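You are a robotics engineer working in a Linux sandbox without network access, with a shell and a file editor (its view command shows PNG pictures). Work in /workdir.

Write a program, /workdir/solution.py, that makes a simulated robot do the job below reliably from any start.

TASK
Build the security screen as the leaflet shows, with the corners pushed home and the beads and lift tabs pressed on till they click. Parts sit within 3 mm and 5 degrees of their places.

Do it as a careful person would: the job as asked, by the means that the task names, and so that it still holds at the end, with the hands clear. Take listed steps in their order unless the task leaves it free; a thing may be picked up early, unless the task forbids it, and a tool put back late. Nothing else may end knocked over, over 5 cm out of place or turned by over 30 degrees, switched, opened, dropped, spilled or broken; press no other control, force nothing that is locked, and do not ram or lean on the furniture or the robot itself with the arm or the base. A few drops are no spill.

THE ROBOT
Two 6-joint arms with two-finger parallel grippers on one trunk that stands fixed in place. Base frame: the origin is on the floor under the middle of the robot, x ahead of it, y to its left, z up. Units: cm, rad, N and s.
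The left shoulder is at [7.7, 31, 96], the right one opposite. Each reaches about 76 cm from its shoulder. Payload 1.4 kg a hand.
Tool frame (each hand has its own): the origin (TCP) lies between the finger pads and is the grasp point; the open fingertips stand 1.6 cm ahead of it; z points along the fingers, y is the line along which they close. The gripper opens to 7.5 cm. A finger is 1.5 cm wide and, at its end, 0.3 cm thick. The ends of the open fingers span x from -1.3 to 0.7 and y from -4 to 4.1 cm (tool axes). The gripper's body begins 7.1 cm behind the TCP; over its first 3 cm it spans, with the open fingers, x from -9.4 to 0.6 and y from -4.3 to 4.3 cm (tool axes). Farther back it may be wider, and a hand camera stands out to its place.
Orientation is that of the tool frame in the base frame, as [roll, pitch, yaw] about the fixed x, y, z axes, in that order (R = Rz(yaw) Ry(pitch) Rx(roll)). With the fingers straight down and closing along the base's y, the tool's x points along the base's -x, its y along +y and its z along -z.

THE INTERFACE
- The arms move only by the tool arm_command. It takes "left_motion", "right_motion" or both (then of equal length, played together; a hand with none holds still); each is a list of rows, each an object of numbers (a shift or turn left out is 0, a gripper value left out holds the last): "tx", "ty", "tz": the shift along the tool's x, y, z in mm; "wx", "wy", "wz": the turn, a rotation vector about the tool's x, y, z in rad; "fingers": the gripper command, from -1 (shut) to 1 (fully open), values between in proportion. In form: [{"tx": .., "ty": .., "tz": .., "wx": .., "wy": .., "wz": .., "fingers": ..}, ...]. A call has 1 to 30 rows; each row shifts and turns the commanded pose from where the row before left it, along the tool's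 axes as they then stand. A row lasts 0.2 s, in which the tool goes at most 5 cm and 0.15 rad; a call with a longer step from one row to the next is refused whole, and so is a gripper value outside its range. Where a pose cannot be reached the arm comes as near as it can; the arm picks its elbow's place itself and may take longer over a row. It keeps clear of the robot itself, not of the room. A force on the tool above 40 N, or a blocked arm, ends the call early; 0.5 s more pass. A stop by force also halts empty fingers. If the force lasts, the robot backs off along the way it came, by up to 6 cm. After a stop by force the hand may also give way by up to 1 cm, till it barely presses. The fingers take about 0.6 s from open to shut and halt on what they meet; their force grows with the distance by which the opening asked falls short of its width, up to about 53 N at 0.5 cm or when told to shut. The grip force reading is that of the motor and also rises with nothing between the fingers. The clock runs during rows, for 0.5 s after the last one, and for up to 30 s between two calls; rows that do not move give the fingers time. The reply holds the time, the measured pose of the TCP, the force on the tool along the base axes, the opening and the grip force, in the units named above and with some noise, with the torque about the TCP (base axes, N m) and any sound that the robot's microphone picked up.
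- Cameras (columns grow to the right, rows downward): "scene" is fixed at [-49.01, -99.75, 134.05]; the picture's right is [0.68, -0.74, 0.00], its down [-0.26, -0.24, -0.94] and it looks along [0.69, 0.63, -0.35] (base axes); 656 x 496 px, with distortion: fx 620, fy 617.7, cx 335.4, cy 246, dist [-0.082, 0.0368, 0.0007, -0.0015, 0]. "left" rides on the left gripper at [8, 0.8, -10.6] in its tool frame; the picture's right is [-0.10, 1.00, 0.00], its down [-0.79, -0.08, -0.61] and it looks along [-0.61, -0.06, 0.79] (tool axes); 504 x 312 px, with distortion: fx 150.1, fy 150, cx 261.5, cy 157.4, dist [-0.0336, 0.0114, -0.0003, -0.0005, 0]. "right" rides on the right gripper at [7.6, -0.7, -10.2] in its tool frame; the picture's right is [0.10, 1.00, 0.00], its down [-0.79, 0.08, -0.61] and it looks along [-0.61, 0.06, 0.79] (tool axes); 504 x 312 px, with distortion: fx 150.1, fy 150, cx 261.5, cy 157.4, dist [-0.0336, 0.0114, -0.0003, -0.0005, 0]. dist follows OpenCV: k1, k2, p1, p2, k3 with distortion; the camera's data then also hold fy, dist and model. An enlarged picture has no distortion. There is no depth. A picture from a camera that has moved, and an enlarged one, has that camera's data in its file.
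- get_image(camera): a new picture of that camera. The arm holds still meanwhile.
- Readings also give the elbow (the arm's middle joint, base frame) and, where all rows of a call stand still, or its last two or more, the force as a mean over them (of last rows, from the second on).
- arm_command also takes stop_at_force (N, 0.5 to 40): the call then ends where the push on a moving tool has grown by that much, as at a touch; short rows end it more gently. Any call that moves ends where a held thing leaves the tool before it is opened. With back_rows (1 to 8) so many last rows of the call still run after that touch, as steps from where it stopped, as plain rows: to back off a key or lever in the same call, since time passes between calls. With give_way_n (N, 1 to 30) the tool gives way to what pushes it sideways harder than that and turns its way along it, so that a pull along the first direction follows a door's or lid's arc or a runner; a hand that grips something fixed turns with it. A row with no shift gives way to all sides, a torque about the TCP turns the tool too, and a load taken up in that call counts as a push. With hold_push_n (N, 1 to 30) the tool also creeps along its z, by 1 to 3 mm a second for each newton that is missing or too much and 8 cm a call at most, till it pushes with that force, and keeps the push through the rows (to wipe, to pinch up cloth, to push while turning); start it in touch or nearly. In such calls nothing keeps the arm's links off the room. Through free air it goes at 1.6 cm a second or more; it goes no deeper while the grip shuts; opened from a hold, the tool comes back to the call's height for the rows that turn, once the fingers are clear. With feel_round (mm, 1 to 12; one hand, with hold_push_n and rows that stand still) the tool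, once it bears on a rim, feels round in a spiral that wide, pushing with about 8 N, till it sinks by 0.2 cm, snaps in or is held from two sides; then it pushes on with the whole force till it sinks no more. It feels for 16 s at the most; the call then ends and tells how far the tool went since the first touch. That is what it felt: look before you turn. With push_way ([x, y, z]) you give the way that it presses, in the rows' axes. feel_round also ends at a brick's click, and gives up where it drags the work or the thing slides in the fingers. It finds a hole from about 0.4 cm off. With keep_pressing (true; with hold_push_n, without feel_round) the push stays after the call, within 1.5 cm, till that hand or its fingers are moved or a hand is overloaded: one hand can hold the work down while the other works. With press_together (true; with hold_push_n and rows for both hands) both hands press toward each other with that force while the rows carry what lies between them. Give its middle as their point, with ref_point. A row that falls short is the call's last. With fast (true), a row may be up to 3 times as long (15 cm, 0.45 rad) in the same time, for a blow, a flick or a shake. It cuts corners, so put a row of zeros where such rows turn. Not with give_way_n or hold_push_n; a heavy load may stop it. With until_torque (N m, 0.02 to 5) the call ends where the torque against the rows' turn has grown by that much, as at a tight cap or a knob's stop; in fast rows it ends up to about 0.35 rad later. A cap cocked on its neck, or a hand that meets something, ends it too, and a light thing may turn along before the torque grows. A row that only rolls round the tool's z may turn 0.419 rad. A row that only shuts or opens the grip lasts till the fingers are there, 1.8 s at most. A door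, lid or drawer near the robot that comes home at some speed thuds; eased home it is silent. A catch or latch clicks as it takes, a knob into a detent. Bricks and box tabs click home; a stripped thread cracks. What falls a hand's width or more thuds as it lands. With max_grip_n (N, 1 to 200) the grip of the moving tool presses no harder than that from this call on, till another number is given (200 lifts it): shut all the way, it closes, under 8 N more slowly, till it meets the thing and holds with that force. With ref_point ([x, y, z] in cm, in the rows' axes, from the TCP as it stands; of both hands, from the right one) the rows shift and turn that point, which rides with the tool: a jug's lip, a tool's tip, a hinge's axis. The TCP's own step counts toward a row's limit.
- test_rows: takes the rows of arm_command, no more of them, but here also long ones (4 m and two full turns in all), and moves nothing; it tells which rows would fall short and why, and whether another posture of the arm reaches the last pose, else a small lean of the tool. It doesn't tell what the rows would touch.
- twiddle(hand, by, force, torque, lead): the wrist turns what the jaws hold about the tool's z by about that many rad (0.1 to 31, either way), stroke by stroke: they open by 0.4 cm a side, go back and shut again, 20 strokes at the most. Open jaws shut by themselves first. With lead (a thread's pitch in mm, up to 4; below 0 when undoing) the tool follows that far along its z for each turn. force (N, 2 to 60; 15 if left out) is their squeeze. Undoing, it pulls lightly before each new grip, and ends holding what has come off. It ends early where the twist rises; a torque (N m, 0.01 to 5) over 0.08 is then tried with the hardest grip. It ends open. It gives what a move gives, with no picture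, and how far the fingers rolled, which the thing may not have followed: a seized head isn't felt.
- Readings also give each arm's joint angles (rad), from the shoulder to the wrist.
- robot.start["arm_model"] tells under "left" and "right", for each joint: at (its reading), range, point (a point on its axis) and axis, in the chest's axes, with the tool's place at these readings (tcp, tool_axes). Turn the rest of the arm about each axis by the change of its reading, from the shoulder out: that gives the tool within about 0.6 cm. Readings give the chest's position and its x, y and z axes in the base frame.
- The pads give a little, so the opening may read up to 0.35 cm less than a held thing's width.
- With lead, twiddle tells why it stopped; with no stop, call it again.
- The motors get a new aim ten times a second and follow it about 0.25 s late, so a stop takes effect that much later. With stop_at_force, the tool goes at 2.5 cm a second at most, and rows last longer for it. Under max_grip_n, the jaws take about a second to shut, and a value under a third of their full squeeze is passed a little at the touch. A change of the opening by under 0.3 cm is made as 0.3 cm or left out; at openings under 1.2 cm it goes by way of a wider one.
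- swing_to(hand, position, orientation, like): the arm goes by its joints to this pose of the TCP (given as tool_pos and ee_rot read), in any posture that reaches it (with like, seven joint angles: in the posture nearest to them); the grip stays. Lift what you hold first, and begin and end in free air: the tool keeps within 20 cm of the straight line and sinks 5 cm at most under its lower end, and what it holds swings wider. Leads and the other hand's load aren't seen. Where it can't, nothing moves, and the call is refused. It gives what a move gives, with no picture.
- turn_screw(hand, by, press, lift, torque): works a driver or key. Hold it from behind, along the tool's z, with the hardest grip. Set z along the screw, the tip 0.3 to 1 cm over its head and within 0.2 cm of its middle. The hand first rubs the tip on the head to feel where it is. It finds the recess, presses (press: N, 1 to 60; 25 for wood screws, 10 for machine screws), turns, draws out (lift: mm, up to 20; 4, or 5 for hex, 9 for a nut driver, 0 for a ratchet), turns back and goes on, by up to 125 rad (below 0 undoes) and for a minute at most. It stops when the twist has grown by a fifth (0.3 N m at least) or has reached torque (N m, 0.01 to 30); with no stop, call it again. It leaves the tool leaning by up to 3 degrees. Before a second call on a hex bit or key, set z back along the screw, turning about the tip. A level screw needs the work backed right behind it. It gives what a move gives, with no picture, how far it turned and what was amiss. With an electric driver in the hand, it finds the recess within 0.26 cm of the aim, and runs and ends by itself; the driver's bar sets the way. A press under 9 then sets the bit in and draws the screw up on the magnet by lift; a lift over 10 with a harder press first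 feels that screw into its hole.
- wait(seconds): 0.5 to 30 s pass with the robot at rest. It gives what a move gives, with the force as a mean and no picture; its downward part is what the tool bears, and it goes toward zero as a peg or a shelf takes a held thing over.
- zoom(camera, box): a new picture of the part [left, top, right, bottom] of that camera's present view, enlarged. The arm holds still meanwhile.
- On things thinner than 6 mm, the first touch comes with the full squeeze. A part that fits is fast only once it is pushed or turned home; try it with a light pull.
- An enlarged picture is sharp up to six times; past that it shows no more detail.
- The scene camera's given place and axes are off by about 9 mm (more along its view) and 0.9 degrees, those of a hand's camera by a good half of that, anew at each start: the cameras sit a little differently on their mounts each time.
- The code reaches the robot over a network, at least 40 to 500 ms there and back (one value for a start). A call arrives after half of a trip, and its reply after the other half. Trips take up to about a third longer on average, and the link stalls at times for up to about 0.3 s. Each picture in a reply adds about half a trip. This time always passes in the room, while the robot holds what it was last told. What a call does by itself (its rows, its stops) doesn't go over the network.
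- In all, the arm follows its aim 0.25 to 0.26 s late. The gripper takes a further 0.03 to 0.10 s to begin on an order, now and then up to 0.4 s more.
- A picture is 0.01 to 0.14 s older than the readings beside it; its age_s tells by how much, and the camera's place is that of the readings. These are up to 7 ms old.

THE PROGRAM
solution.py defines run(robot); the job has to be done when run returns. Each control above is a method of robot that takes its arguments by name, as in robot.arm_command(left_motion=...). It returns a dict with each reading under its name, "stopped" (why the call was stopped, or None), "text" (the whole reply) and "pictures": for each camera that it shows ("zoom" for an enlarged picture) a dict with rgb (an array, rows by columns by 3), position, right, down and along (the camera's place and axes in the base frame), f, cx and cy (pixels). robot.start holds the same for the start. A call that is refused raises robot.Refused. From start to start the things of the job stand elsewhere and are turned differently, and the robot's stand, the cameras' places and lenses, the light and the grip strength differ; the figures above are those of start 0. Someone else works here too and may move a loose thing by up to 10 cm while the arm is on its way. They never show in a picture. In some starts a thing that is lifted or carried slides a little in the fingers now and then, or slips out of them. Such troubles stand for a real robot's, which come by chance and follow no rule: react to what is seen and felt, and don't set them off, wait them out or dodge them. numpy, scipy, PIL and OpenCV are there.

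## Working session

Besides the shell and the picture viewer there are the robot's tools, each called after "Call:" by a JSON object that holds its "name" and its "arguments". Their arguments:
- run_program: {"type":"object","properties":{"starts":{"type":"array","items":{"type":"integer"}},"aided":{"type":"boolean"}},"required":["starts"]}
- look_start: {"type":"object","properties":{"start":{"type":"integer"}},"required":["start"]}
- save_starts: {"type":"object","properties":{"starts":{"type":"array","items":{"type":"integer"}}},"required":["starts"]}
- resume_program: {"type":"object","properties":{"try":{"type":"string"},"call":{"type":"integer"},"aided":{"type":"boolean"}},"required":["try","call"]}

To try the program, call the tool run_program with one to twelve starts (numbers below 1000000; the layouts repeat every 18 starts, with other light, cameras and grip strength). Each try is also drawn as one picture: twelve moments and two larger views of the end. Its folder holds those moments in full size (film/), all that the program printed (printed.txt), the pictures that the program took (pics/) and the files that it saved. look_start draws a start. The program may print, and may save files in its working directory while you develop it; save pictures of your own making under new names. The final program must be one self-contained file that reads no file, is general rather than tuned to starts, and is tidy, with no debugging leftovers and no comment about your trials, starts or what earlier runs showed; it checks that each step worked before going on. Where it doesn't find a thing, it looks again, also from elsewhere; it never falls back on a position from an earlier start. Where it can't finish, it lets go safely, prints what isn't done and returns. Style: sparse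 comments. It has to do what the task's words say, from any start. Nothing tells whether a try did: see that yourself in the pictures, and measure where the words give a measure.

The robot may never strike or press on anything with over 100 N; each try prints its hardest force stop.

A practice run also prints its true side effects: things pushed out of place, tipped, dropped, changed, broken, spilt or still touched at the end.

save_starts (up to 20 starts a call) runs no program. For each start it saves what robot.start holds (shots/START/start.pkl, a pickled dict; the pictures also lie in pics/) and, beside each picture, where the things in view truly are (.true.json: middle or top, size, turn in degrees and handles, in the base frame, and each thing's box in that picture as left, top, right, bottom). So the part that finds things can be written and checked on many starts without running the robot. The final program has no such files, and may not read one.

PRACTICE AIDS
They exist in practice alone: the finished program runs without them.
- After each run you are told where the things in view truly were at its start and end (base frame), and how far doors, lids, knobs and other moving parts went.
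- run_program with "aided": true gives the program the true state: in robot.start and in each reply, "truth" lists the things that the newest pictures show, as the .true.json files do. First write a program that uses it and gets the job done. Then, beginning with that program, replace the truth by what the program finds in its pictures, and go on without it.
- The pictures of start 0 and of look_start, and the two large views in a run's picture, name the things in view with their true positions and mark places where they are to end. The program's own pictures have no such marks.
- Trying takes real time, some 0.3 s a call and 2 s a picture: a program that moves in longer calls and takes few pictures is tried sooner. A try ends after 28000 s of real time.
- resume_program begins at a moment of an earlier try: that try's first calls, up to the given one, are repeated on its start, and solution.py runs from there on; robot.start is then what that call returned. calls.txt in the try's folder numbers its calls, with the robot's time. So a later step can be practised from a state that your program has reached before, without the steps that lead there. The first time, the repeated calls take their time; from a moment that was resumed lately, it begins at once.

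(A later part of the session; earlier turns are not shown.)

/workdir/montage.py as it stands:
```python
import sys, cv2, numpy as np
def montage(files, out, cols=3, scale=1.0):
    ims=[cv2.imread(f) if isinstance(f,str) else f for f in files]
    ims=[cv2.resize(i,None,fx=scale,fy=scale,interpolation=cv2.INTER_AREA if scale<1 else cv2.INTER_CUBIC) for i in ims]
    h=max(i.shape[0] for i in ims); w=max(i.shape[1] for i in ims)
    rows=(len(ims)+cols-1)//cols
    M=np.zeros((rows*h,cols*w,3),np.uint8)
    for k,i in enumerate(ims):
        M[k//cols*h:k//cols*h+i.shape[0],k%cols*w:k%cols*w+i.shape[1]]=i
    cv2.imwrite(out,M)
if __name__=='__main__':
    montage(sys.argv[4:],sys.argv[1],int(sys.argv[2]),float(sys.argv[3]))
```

Call:
{"name": "resume_program", "arguments": {"try": "runs/008_start4", "call": 40, "aided": true}}

```text
start 4: the program ran to its end; ended at 495 s after 472 calls; force stops 0; side effects: none; picture: runs/016_start4/film.png
truly, at the start (base frame, cm): studded bottom rail middle [57.4, 5.3, 74.9], turned -80.0 degrees; plain top rail middle [42.3, 12.0, 74.7], turned 95.0 degrees; security mesh panel middle [45.6, -35.8, 82.9], turned -9.0 degrees; short screen rail middle [32.7, 13.4, 74.7], turned -120.0 degrees; short screen rail middle [65.2, 26.5, 74.7], turned -15.0 degrees; screen corner stake middle [28.3, 29.3, 74.7], turned -77.0 degrees; screen corner stake middle [63.7, 38.2, 74.7], turned -67.0 degrees; screen corner stake middle [40.3, 40.8, 74.7], turned -11.0 degrees; screen corner stake middle [48.5, 53.7, 74.7], turned 74.0 degrees; short clamping bead middle [57.0, -17.7, 74.6], turned -4.0 degrees; short clamping bead middle [33.7, -13.2, 74.6], turned 27.0 degrees; long clamping bead middle [42.9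, -27.2, 74.6], turned -5.0 degrees; long clamping bead middle [26.6, -36.9, 74.6], turned 89.0 degrees; lift tab middle [30.5, -35.6, 74.8], turned 92.0 degrees; lift tab middle [45.1, -5.9, 74.8], turned -119.0 degrees; slotted mesh stand middle [45.6, -36.0, 75.6], turned -99.0 degrees
truly, at the end (base frame, cm): studded bottom rail middle [29.3, 30.9, 74.9], turned -92.0 degrees; plain top rail middle [47.5, 31.3, 74.7], turned 91.0 degrees; security mesh panel middle [45.6, -35.8, 82.9], turned -9.0 degrees; short screen rail middle [37.9, 18.6, 74.7], turned 1.0 degrees; short screen rail middle [38.5, 43.5, 74.7], turned -179.0 degrees; screen corner stake middle [46.6, 19.9, 74.7], turned 92.0 degrees; screen corner stake middle [46.3, 42.6, 74.7], turned -179.0 degrees; screen corner stake middle [30.6, 42.2, 74.7], turned -90.0 degrees; screen corner stake middle [30.1, 19.6, 74.7], turned 0.0 degrees; short clamping bead middle [57.0, -17.7, 74.6], turned -4.0 degrees; short clamping bead middle [33.7, -13.2, 74.6], turned 27.0 degrees; long clamping bead middle [42.9, -27.2, 74.6], turned -5.0 degrees; long clamping bead middle [26.6, -36.9, 74.6], turned 89.0 degrees; lift tab middle [30.5, -35.6, 74.8], turned 92.0 degrees; lift tab middle [45.1, -5.9, 74.8], turned -119.0 degrees; slotted mesh stand middle [45.6, -36.0, 75.6], turned -99.0 degrees
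FAILED 1 the corner is not where it was
```

```bash
cd /workdir; grep -E "STEP|FAILED|slide plays|REFOUND" runs/016*/log.txt | cut -c1-200; tail -18 runs/016*/log.txt
```

```text
[40 0] === STEP 0 lay_rail ['bottom rail'] cpu 1
[106 125] === STEP 1 fit_corner ['bottom left corner', 'bottom rail'] cpu 4
[109 130] FAILED the corner is not where it was
[110 130] REFOUND <corner [40.5 40.9]> <corner [39.2 48.6]>
[110 130] === STEP 1 fit_corner ['bottom left corner', 'bottom rail'] cpu 4
[132 153]    slide plays [ 3.16 -0.27  0.58] moved 0.00 wig 0 stride 0.71 err [ 0.19  0.28  0.09  0.18 -0.25 -0.28] push [-0.14 -0.13 -0.78]
[134 154]    slide plays [ 2.67 -0.19  0.1 ] moved 0.44 wig 0 stride 0.22 err [ 0.16  0.12  0.06  0.28 -0.24  0.3 ] push [-0.06 -0.16 -1.06]
[136 155]    slide plays [ 2.51 -0.16 -0.37] moved 0.10 wig 0 stride 0.00 err [ 0.03  0.05  0.06  0.07 -0.15  0.34] push [-0.01 -0.03 -1.39]
[138 156]    slide plays [ 2.51 -0.08 -0.24] moved -0.05 wig 0 stride 0.00 err [ 0.04 -0.02  0.08  0.3  -0.36  0.18] push [-0.12  0.04 -1.82]
[140 158]    slide plays [ 2.49 -0.04 -0.14] moved 0.02 wig 0 stride 0.30 err [ 0.05  0.06  0.06  0.29 -0.1  -0.06] push [-0.19 -0.43 -1.38]
[142 159]    slide plays [ 2.33  0.02 -0.12] moved 0.24 wig 0 stride 0.30 err [0.02 0.13 0.03 0.   0.   0.03] push [-0.15 -0.73 -0.71]
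[144 160]    slide plays [ 2.15 -0.01 -0.32] moved 0.17 wig 0 stride 0.30 err [0.04 0.11 0.03 0.05 0.11 0.12] push [-0.09 -0.86 -0.47]
[146 162]    slide plays [ 1.98 -0.04 -0.06] moved 0.19 wig 0 stride 0.30 err [0.07 0.07 0.06 0.04 0.11 0.07] push [ 0.05 -0.79 -0.55]
[148 163]    slide plays [ 1.78 -0.01 -0.21] moved 0.23 wig 0 stride 0.30 err [-0.01 -0.02  0.02  0.27 -0.22 -0.16] push [-0.28 -1.15 -0.43]
[150 165]    slide plays [1.44 0.01 0.23] moved 0.32 wig 0 stride 0.60 err [-0.03 -0.03 -0.03  0.07  0.   -0.1 ] push [-0.26 -1.12 -0.35]
[152 166]    slide plays [0.82 0.04 0.12] moved 0.63 wig 0 stride 0.60 err [-0.02  0.09  0.    0.1   0.13 -0.07] push [-0.34 -1.73  0.4 ]
[154 168]    slide plays [ 0.34  0.01 -0.01] moved 0.51 wig 0 stride 0.39 err [-0.    0.03 -0.02  0.09  0.13  0.13] push [-0.17 -1.59  0.08]
[156 169]    slide plays [ 0.06  0.03 -0.22] moved 0.35 wig 0 stride 0.20 err [ 0.05 -0.04  0.02  0.09  0.13 -0.18] push [-0.17 -1.42 -0.26]
[161 172] === STEP 2 fit_corner ['bottom right corner', 'bottom rail'] cpu 6
[181 194]    slide plays [2.88 0.03 0.03] moved 0.01 wig 0 stride 0.43 err [ 0.05 -0.19 -0.02  0.06 -0.05 -0.14] push [ 0.08  0.08 -1.48]
[183 196]    slide plays [2.67 0.03 0.29] moved 0.24 wig 0 stride 0.22 err [ 0.05 -0.12 -0.02 -0.17  0.11 -0.03] push [ 0.18  0.18 -1.35]
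[185 197]    slide plays [2.59 0.02 0.09] moved 0.10 wig 0 stride 0.30 err [ 0.07 -0.07  0.02 -0.17  0.1   0.2 ] push [ 0.29  0.25 -1.63]
[187 198]    slide plays [ 2.35  0.06 -0.35] moved 0.23 wig 0 stride 0.00 err [ 0.02 -0.01  0.03 -0.05 -0.01  0.2 ] push [ 0.29  0.22 -1.7 ]
[189 199]    slide plays [ 2.34  0.07 -0.4 ] moved -0.01 wig 0 stride 0.00 err [ 0.08  0.02 -0.01 -0.05 -0.02  0.4 ] push [ 0.33  0.23 -1.84]
[191 201]    slide plays [ 2.35  0.05 -0.51] moved 0.02 wig 0 stride 0.00 err [ 0.04 -0.06  0.    0.01 -0.03  0.29] push [ 0.35  0.26 -1.67]
[193 202]    slide plays [ 2.35  0.04 -0.42] moved -0.06 wig 0 stride 0.30 err [-0.05 -0.03  0.05  0.01 -0.11 -0.25] push [ 0.26  0.3  -1.89]
[195 203]    slide plays [ 2.12 -0.03  0.46] moved 0.26 wig 0 stride 0.30 err [ 0.03  0.04 -0.01  0.12  0.09 -0.48] push [ 0.25  0.16 -1.65]
[197 205]    slide plays [1.81 0.   0.46] moved 0.34 wig 0 stride 0.30 err [ 0.01 -0.19 -0.02  0.06 -0.21 -0.2 ] push [ 0.17  0.19 -1.95]
[199 206]    slide plays [ 1.73 -0.01  0.18] moved 0.11 wig 0 stride 0.30 err [-0.03 -0.03 -0.02 -0.06 -0.11 -0.03] push [ 0.09  0.34 -1.69]
[201 207]    slide plays [ 1.46 -0.01  0.03] moved 0.27 wig 0 stride 0.60 err [ 0.05  0.02 -0.01  0.11 -0.22  0.1 ] push [-0.08  0.09 -1.51]
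[203 209]    slide plays [ 0.82 -0.01  0.  ] moved 0.63 wig 0 stride 0.60 err [ 0.01  0.14  0.01 -0.19 -0.03  0.37] push [-0.07  0.2  -1.02]
[205 210]    slide plays [0.06 0.01 0.04] moved 0.74 wig 0 stride 0.20 err [ 0.02 -0.03  0.01 -0.19 -0.08 -0.15] push [-0.03  0.47 -1.48]
[210 213] === STEP 3 fit_side ['left rail'] cpu 9
[257 266]    slide plays [3.14 0.08 0.09] moved -0.00 wig 0 stride 0.69 err [ 0.46  0.05 -0.02  0.27 -0.4  -0.31] push [-0.31  0.31 -3.88]
[259 267]    slide plays [2.94 0.02 0.08] moved 0.23 wig 0 stride 0.49 err [-0.02  0.01  0.02  0.12 -0.02 -0.02] push [-0.39  0.02 -1.41]
[261 268]    slide plays [ 2.5  -0.13  0.28] moved 0.50 wig 0 stride 0.00 err [-0.09 -0.09  0.02 -0.03  0.18 -0.02] push [-0.37  0.1  -1.6 ]
[263 270]    slide plays [ 2.43 -0.11  0.43] moved 0.09 wig 0 stride 0.00 err [-0.02  0.01 -0.04 -0.07  0.05 -0.15] push [-0.25 -0.03 -1.26]
[265 271]    slide plays [ 2.39 -0.03  0.46] moved 0.02 wig 0 stride 0.30 err [ 0.16 -0.07 -0.01  0.07 -0.18  0.07] push [-0.4   0.04 -1.51]
[267 272]    slide plays [ 2.23 -0.05  0.54] moved 0.14 wig 0 stride 0.00 err [-0.02 -0.05 -0.02  0.09 -0.06  0.07] push [-0.5  -0.04 -1.14]
[269 274]    slide plays [ 2.23 -0.05  0.55] moved 0.02 wig 0 stride 0.30 err [-0.02  0.01 -0.03 -0.06  0.03  0.15] push [-0.45  0.03 -1.11]
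[271 275]    slide plays [1.96 0.   0.66] moved 0.32 wig 0 stride 0.30 err [ 0.13  0.03 -0.02  0.03 -0.12  0.24] push [-0.43  0.09 -1.28]
[273 276]    slide plays [1.78 0.02 0.59] moved 0.17 wig 0 stride 0.30 err [ 0.04  0.11  0.05  0.07 -0.25  0.15] push [-0.58 -0.01 -1.27]
[275 278]    slide plays [ 1.48  0.02 -0.01] moved 0.26 wig 0 stride 0.60 err [ 0.17  0.03 -0.01  0.1   0.07 -0.01] push [-0.45  0.09 -1.44]
[277 279]    slide plays [ 1.13  0.04 -0.53] moved 0.42 wig 0 stride 0.60 err [ 0.12  0.06  0.02  0.12  0.07 -0.12] push [-0.41  0.04 -1.72]
[279 281]    slide plays [ 0.65  0.03 -0.49] moved 0.48 wig 0 stride 0.60 err [-0.02 -0.01  0.03  0.09 -0.05 -0.05] push [-0.47  0.03 -1.6 ]
[281 282]    slide plays [-0.01  0.   -0.28] moved 0.62 wig 0 stride 0.20 err [-0.09  0.02  0.05  0.17 -0.02  0.03] push [-0.53 -0.13 -1.99]
[286 285] === STEP 4 fit_side ['right rail'] cpu 12
[331 336]    slide plays [3.1  0.18 0.61] moved -0.01 wig 0 stride 0.65 err [ 0.36  0.07 -0.01 -0.09 -0.5   0.01] push [ 0.06 -0.22 -1.48]
[333 337]    slide plays [2.87 0.16 0.97] moved 0.24 wig 0 stride 0.42 err [-0.01  0.04 -0.01 -0.16 -0.22  0.04] push [-0.15 -0.13 -1.11]
[335 338]    slide plays [2.45 0.04 1.08] moved 0.42 wig 0 stride 0.30 err [ 0.2   0.04 -0.04  0.19 -0.21 -0.02] push [-0.1  -0.29 -1.24]
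[337 340]    slide plays [2.35 0.05 1.1 ] moved 0.09 wig 0 stride 0.30 err [ 0.02 -0.05 -0.01  0.18 -0.21  0.16] push [-0.25 -0.34 -1.13]
[339 341]    slide plays [ 2.04 -0.05  1.15] moved 0.30 wig 0 stride 0.30 err [ 0.08  0.02 -0.08  0.18 -0.09  0.01] push [-0.26 -0.39 -0.81]
[341 342]    slide plays [1.88 0.01 1.31] moved 0.20 wig 0 stride 0.30 err [-0.03  0.03 -0.05 -0.14  0.08  0.25] push [-0.14 -0.24 -0.82]
[343 344]    slide plays [ 1.56 -0.03  1.68] moved 0.34 wig 0 stride 0.60 err [-0.    0.01 -0.01 -0.11  0.08  0.26] push [-0.17 -0.24 -0.75]
[345 346]    slide plays [0.91 0.01 1.08] moved 0.60 wig 0 stride 0.60 err [-0.03 -0.06 -0.02  0.02  0.01 -0.22] push [-0.11 -0.2  -0.66]
[347 347]    slide plays [ 0.29 -0.01  0.5 ] moved 0.62 wig 0 stride 0.34 err [ 0.04 -0.05 -0.06 -0.02  0.   -0.04] push [-0.11 -0.17 -0.58]
[349 348]    slide plays [ 0.04 -0.02  0.53] moved 0.31 wig 0 stride 0.20 err [ 0.02  0.04  0.   -0.04 -0.02 -0.03] push [-0.2  -0.14 -0.59]
[354 351] === STEP 5 lay_rail ['top rail'] cpu 15
[375 372] === STEP 6 fit_corner ['top left corner', 'top rail'] cpu 16
[399 402]    slide plays [ 3.12 -0.05  0.03] moved -0.00 wig 0 stride 0.67 err [ 0.09  0.48  0.02  0.07 -0.33 -0.07] push [ 0.71 -0.55 -2.15]
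[401 403]    slide plays [ 3.1  -0.05 -0.13] moved 0.18 wig 1 stride 0.65 err [-0.06  0.03  0.02  0.04  0.04 -0.01] push [ 0.48 -0.61 -1.16]
[403 404]    slide plays [ 2.56  0.   -0.7 ] moved 0.61 wig 0 stride 0.30 err [-0.06  0.07  0.    0.18 -0.17  0.5 ] push [ 0.25 -0.79 -1.17]
[405 406]    slide plays [ 2.29  0.04 -0.4 ] moved 0.23 wig 0 stride 0.30 err [-0.   -0.16  0.03 -0.23  0.23 -0.06] push [ 0.42 -0.46 -1.09]
[407 407]    slide plays [1.8  0.   0.35] moved 0.46 wig 0 stride 0.30 err [ 0.02  0.11  0.03 -0.12  0.03  0.13] push [ 0.55 -0.41 -1.42]
[409 408]    slide plays [ 1.63  0.   -0.08] moved 0.19 wig 0 stride 0.60 err [-0.06  0.17  0.01 -0.11 -0.07  0.07] push [ 0.48 -0.55 -1.47]
[411 410]    slide plays [1.22 0.05 0.11] moved 0.43 wig 0 stride 0.60 err [ 0.01  0.07  0.02  0.05 -0.06 -0.11] push [ 0.51 -0.55 -1.46]
[413 412]    slide plays [ 0.63 -0.01  0.15] moved 0.54 wig 0 stride 0.60 err [-0.01 -0.06  0.05  0.05 -0.15 -0.22] push [ 0.31 -0.67 -1.16]
[415 413]    slide plays [-0.01  0.03  0.24] moved 0.67 wig 0 stride 0.20 err [-0.02  0.1  -0.05  0.05 -0.03 -0.06] push [ 0.3  -0.69 -1.21]
[420 416] === STEP 7 fit_corner ['top right corner', 'top rail'] cpu 18
[441 441]    slide plays [ 3.08 -0.1  -0.57] moved -0.01 wig 0 stride 0.63 err [-0.06 -0.24  0.05  0.08 -0.3  -0.2 ] push [ 0.06 -0.45 -0.93]
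[443 443]    slide plays [ 2.8  -0.07  0.31] moved 0.38 wig 0 stride 0.35 err [-0.09 -0.13  0.02  0.07 -0.14 -0.22] push [ 0.11 -0.54 -1.02]
[445 444]    slide plays [ 2.51 -0.05  0.14] moved 0.22 wig 0 stride 0.00 err [-0.06 -0.01  0.02  0.06 -0.03 -0.16] push [ 0.04 -0.6  -1.08]
[447 445]    slide plays [ 2.51 -0.04  0.23] moved -0.01 wig 0 stride 0.30 err [ 0.09 -0.03  0.09  0.07 -0.09 -0.05] push [ 0.05 -0.64 -1.14]
[449 447]    slide plays [ 2.29 -0.02  0.18] moved 0.27 wig 0 stride 0.30 err [ 0.03  0.03  0.02  0.07 -0.05  0.15] push [ 0.05 -0.67 -1.04]
[451 448]    slide plays [ 1.9   0.06 -0.28] moved 0.33 wig 0 stride 0.30 err [ 0.11  0.03  0.04 -0.2  -0.07  0.22] push [ 0.01 -0.49 -1.06]
[453 450]    slide plays [1.63 0.02 0.08] moved 0.33 wig 0 stride 0.60 err [ 0.16  0.02  0.06 -0.2  -0.09  0.04] push [ 0.07 -0.44 -1.15]
[455 451]    slide plays [1.03 0.05 0.32] moved 0.62 wig 0 stride 0.60 err [ 0.02 -0.07  0.03 -0.21  0.07 -0.34] push [ 0.3  -0.43 -1.39]
[457 453]    slide plays [0.66 0.04 0.63] moved 0.53 wig 0 stride 0.60 err [ 0.05 -0.21  0.04 -0.22 -0.11 -0.21] push [ 0.11 -0.06 -0.93]
[459 454]    slide plays [0.34 0.05 0.44] moved 0.39 wig 0 stride 0.39 err [-0.03 -0.16  0.01 -0.25  0.1  -0.24] push [ 0.33  0.12 -1.05]
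[461 455]    slide plays [ 0.05  0.06 -0.08] moved 0.23 wig 0 stride 0.20 err [ 0.09  0.01  0.06 -0.25 -0.14  0.22] push [ 0.15  0.19 -1.23]
[466 458] === STEP 8 fit_top [] cpu 20
[481 475]    slide plays [ 3.33  0.33 -1.19  3.27  0.06  0.67] moved -0.03 wig 0 stride 0.85 err [ 0.3   0.12  0.04  0.12 -0.42 -0.08] push [-0.14 -0.37  0.2 ]
[483 476]    slide plays [ 2.81  0.43 -0.78  2.72  0.06  0.74] moved 0.56 wig 0 stride 0.32 err [ 0.12  0.16  0.02  0.13 -0.31 -0.17] push [-0.47 -0.62  0.58]
[485 478]    slide plays [ 2.6   0.44 -0.79  2.55  0.02  0.68] moved 0.19 wig 0 stride 0.00 err [-0.22  0.17 -0.01  0.12  0.06 -0.07] push [-0.45 -0.62  0.55]
[487 479]    slide plays [ 2.35  0.43 -0.69  2.33 -0.03  0.61] moved 0.22 wig 0 stride 0.00 err [-0.13  0.13 -0.   -0.18  0.56  0.19] push [ 0.01 -0.49  0.54]
[489 480]    slide plays [ 2.25  0.28 -0.41  2.24 -0.19  0.59] moved 0.13 wig 0 stride 0.30 err [ 0.29 -0.11  0.01  0.14  0.04 -0.23] push [ 0.14 -0.44  0.08]
[491 481]    slide plays [ 2.25  0.28 -0.01  2.16 -0.25  0.84] moved 0.01 wig 0 stride 0.30 err [ 0.21 -0.04  0.04  0.04 -0.19 -0.13] push [ 0.05 -0.47 -0.04]
[493 482]    slide plays [ 2.2   0.26  0.2   2.06 -0.29  0.99] moved 0.09 wig 0 stride 0.30 err [ 0.21 -0.02 -0.02  0.06 -0.27 -0.13] push [-0.12 -0.61  0.23]
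[495 484]    slide plays [ 2.19  0.28  0.47  1.92 -0.33  1.2 ] moved 0.09 wig 0 stride 0.30 err [ 0.14  0.01  0.03  0.07 -0.37 -0.32] push [-0.39 -0.7   0.41]
[497 485]    slide plays [ 2.2   0.26  0.71  1.84 -0.34  1.43] moved 0.15 wig 1 stride 0.30 err [-0.09  0.06  0.02  0.16  0.01  0.13] push [-0.26 -0.74  0.21]
[499 486]    slide plays [ 1.61  0.07 -0.68  1.82 -0.51  0.15] moved 0.39 wig 0 stride 0.30 err [ 0.07 -0.1   0.01  0.17 -0.16  0.81] push [-0.08 -0.64 -0.12]
[501 487]    slide plays [ 1.77  0.06 -0.72  1.73 -0.55  0.36] moved 0.22 wig 1 stride 0.30 err [-0.01 -0.13 -0.03 -0.12 -0.    0.25] push [-0.14 -0.53  0.11]
[503 489]    slide plays [ 1.42  0.08 -1.18  1.66 -0.51 -0.2 ] moved 0.31 wig 0 stride 0.60 err [-0.11 -0.07 -0.01  0.1  -0.15  0.11] push [-0.29 -0.55  0.03]
[505 490]    slide plays [ 0.92  0.1   0.44  0.62 -0.36  1.14] moved 0.72 wig 0 stride 0.60 err [-0.16 -0.06 -0.01  0.1   0.35 -0.4 ] push [-0.09 -0.6  -0.03]
[507 492]    slide plays [ 0.16  0.07  1.2  -0.15 -0.15  1.43] moved 0.76 wig 0 stride 0.20 err [ 0.03  0.11 -0.01 -0.13  0.03  0.09] push [-0.12 -0.65  0.11]
[512 494]    fit left [-0.04 -0.01 -0.01 -0.04 -0.04  0.02] studded rail [-0.11  0.01  0.   -0.    0.   -0.36] top rail [ 0.12  0.01  0.    0.   -0.    0.06] corner [0.15 0.06 0.   0.   0.   0.14] corner [-0.05  0.08  0.   -0.    0.   -0.89]
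[512 494]    agree top rail 0.85 21
[512 494]    joint ('bottom left corner', 'bottom rail') [-0.01 -0.09 -1.48]
[512 494]    joint ('bottom left corner', 'left rail') [-0.05 -0.02  0.12]
[512 494]    joint ('bottom right corner', 'bottom rail') [-0.02  0.59 -0.7 ]
[512 494]    joint ('bottom right corner', 'right rail') [-0.01  0.18  0.69]
[512 494]    joint ('top right corner', 'top rail') [-0.05 -0.03  0.9 ]
[512 494]    joint ('top right corner', 'right rail') [-0.15 -0.02  1.22]
[512 494]    joint ('top left corner', 'top rail') [-0.02  0.03  0.44]
[512 494]    joint ('top left corner', 'left rail') [0.04 0.04 0.98]
[512 494]    truth studded bottom rail [29.3, 30.9, 74.9] -92.0 0 | mine [29.47 30.74 74.95] -90.4 0.0
[512 494]    truth screen corner stake [30.6, 42.2, 74.7] -90.0 0 | mine [30.73 42.06 74.7 ] -88.9 0.0
[512 494]    truth screen corner stake [30.1, 19.6, 74.7] 0.0 0 | mine [31.08 19.48 74.7 ] 0.3 0.0
[512 494]    truth short screen rail [38.5, 43.5, 74.7] -179.0 0 | mine [38.46 43.31 74.7 ] -178.8 0.0
[512 494]    truth short screen rail [37.9, 18.6, 74.7] 1.0 0 | mine [38.87 18.69 74.7 ] 1.0 0.0
[512 494]    truth plain top rail [47.5, 31.3, 74.7] 91.0 0 | mine [47.55 31.12 74.7 ] 90.7 0.0
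[512 494]    truth screen corner stake [46.3, 42.6, 74.7] -179.0 0 | mine [46.29 42.4  74.7 ] -179.8 0.0
[512 494]    truth screen corner stake [46.6, 19.9, 74.7] 92.0 0 | mine [46.53 19.89 74.7 ] 89.8 0.0
```

```bash
cd /workdir && ls runs/008*/ov | tr '\n' ' '; tail -3 runs/016*/calls.txt | cut -c1-200; python montage.py v/a.png 2 0.75 runs/016*/ov/0480_l_0.jpg runs/016*/ov/0512_l_0.jpg $(ls runs/008*/ov/*survey* | sed -n '7p;10p')
```

```text
0016_survey_0.jpg 0018_survey_0.jpg 0020_survey_0.jpg 0022_survey_0.jpg 0024_survey_0.jpg 0026_survey_0.jpg 0029_survey_0.jpg 0031_survey_0.jpg 0033_survey_0.jpg 0035_survey_0.jpg 0037_survey_0.jpg 0039_survey_0.jpg 510 494.5 s arm_command
511 494.6 s zoom
512 494.8 s zoom
```

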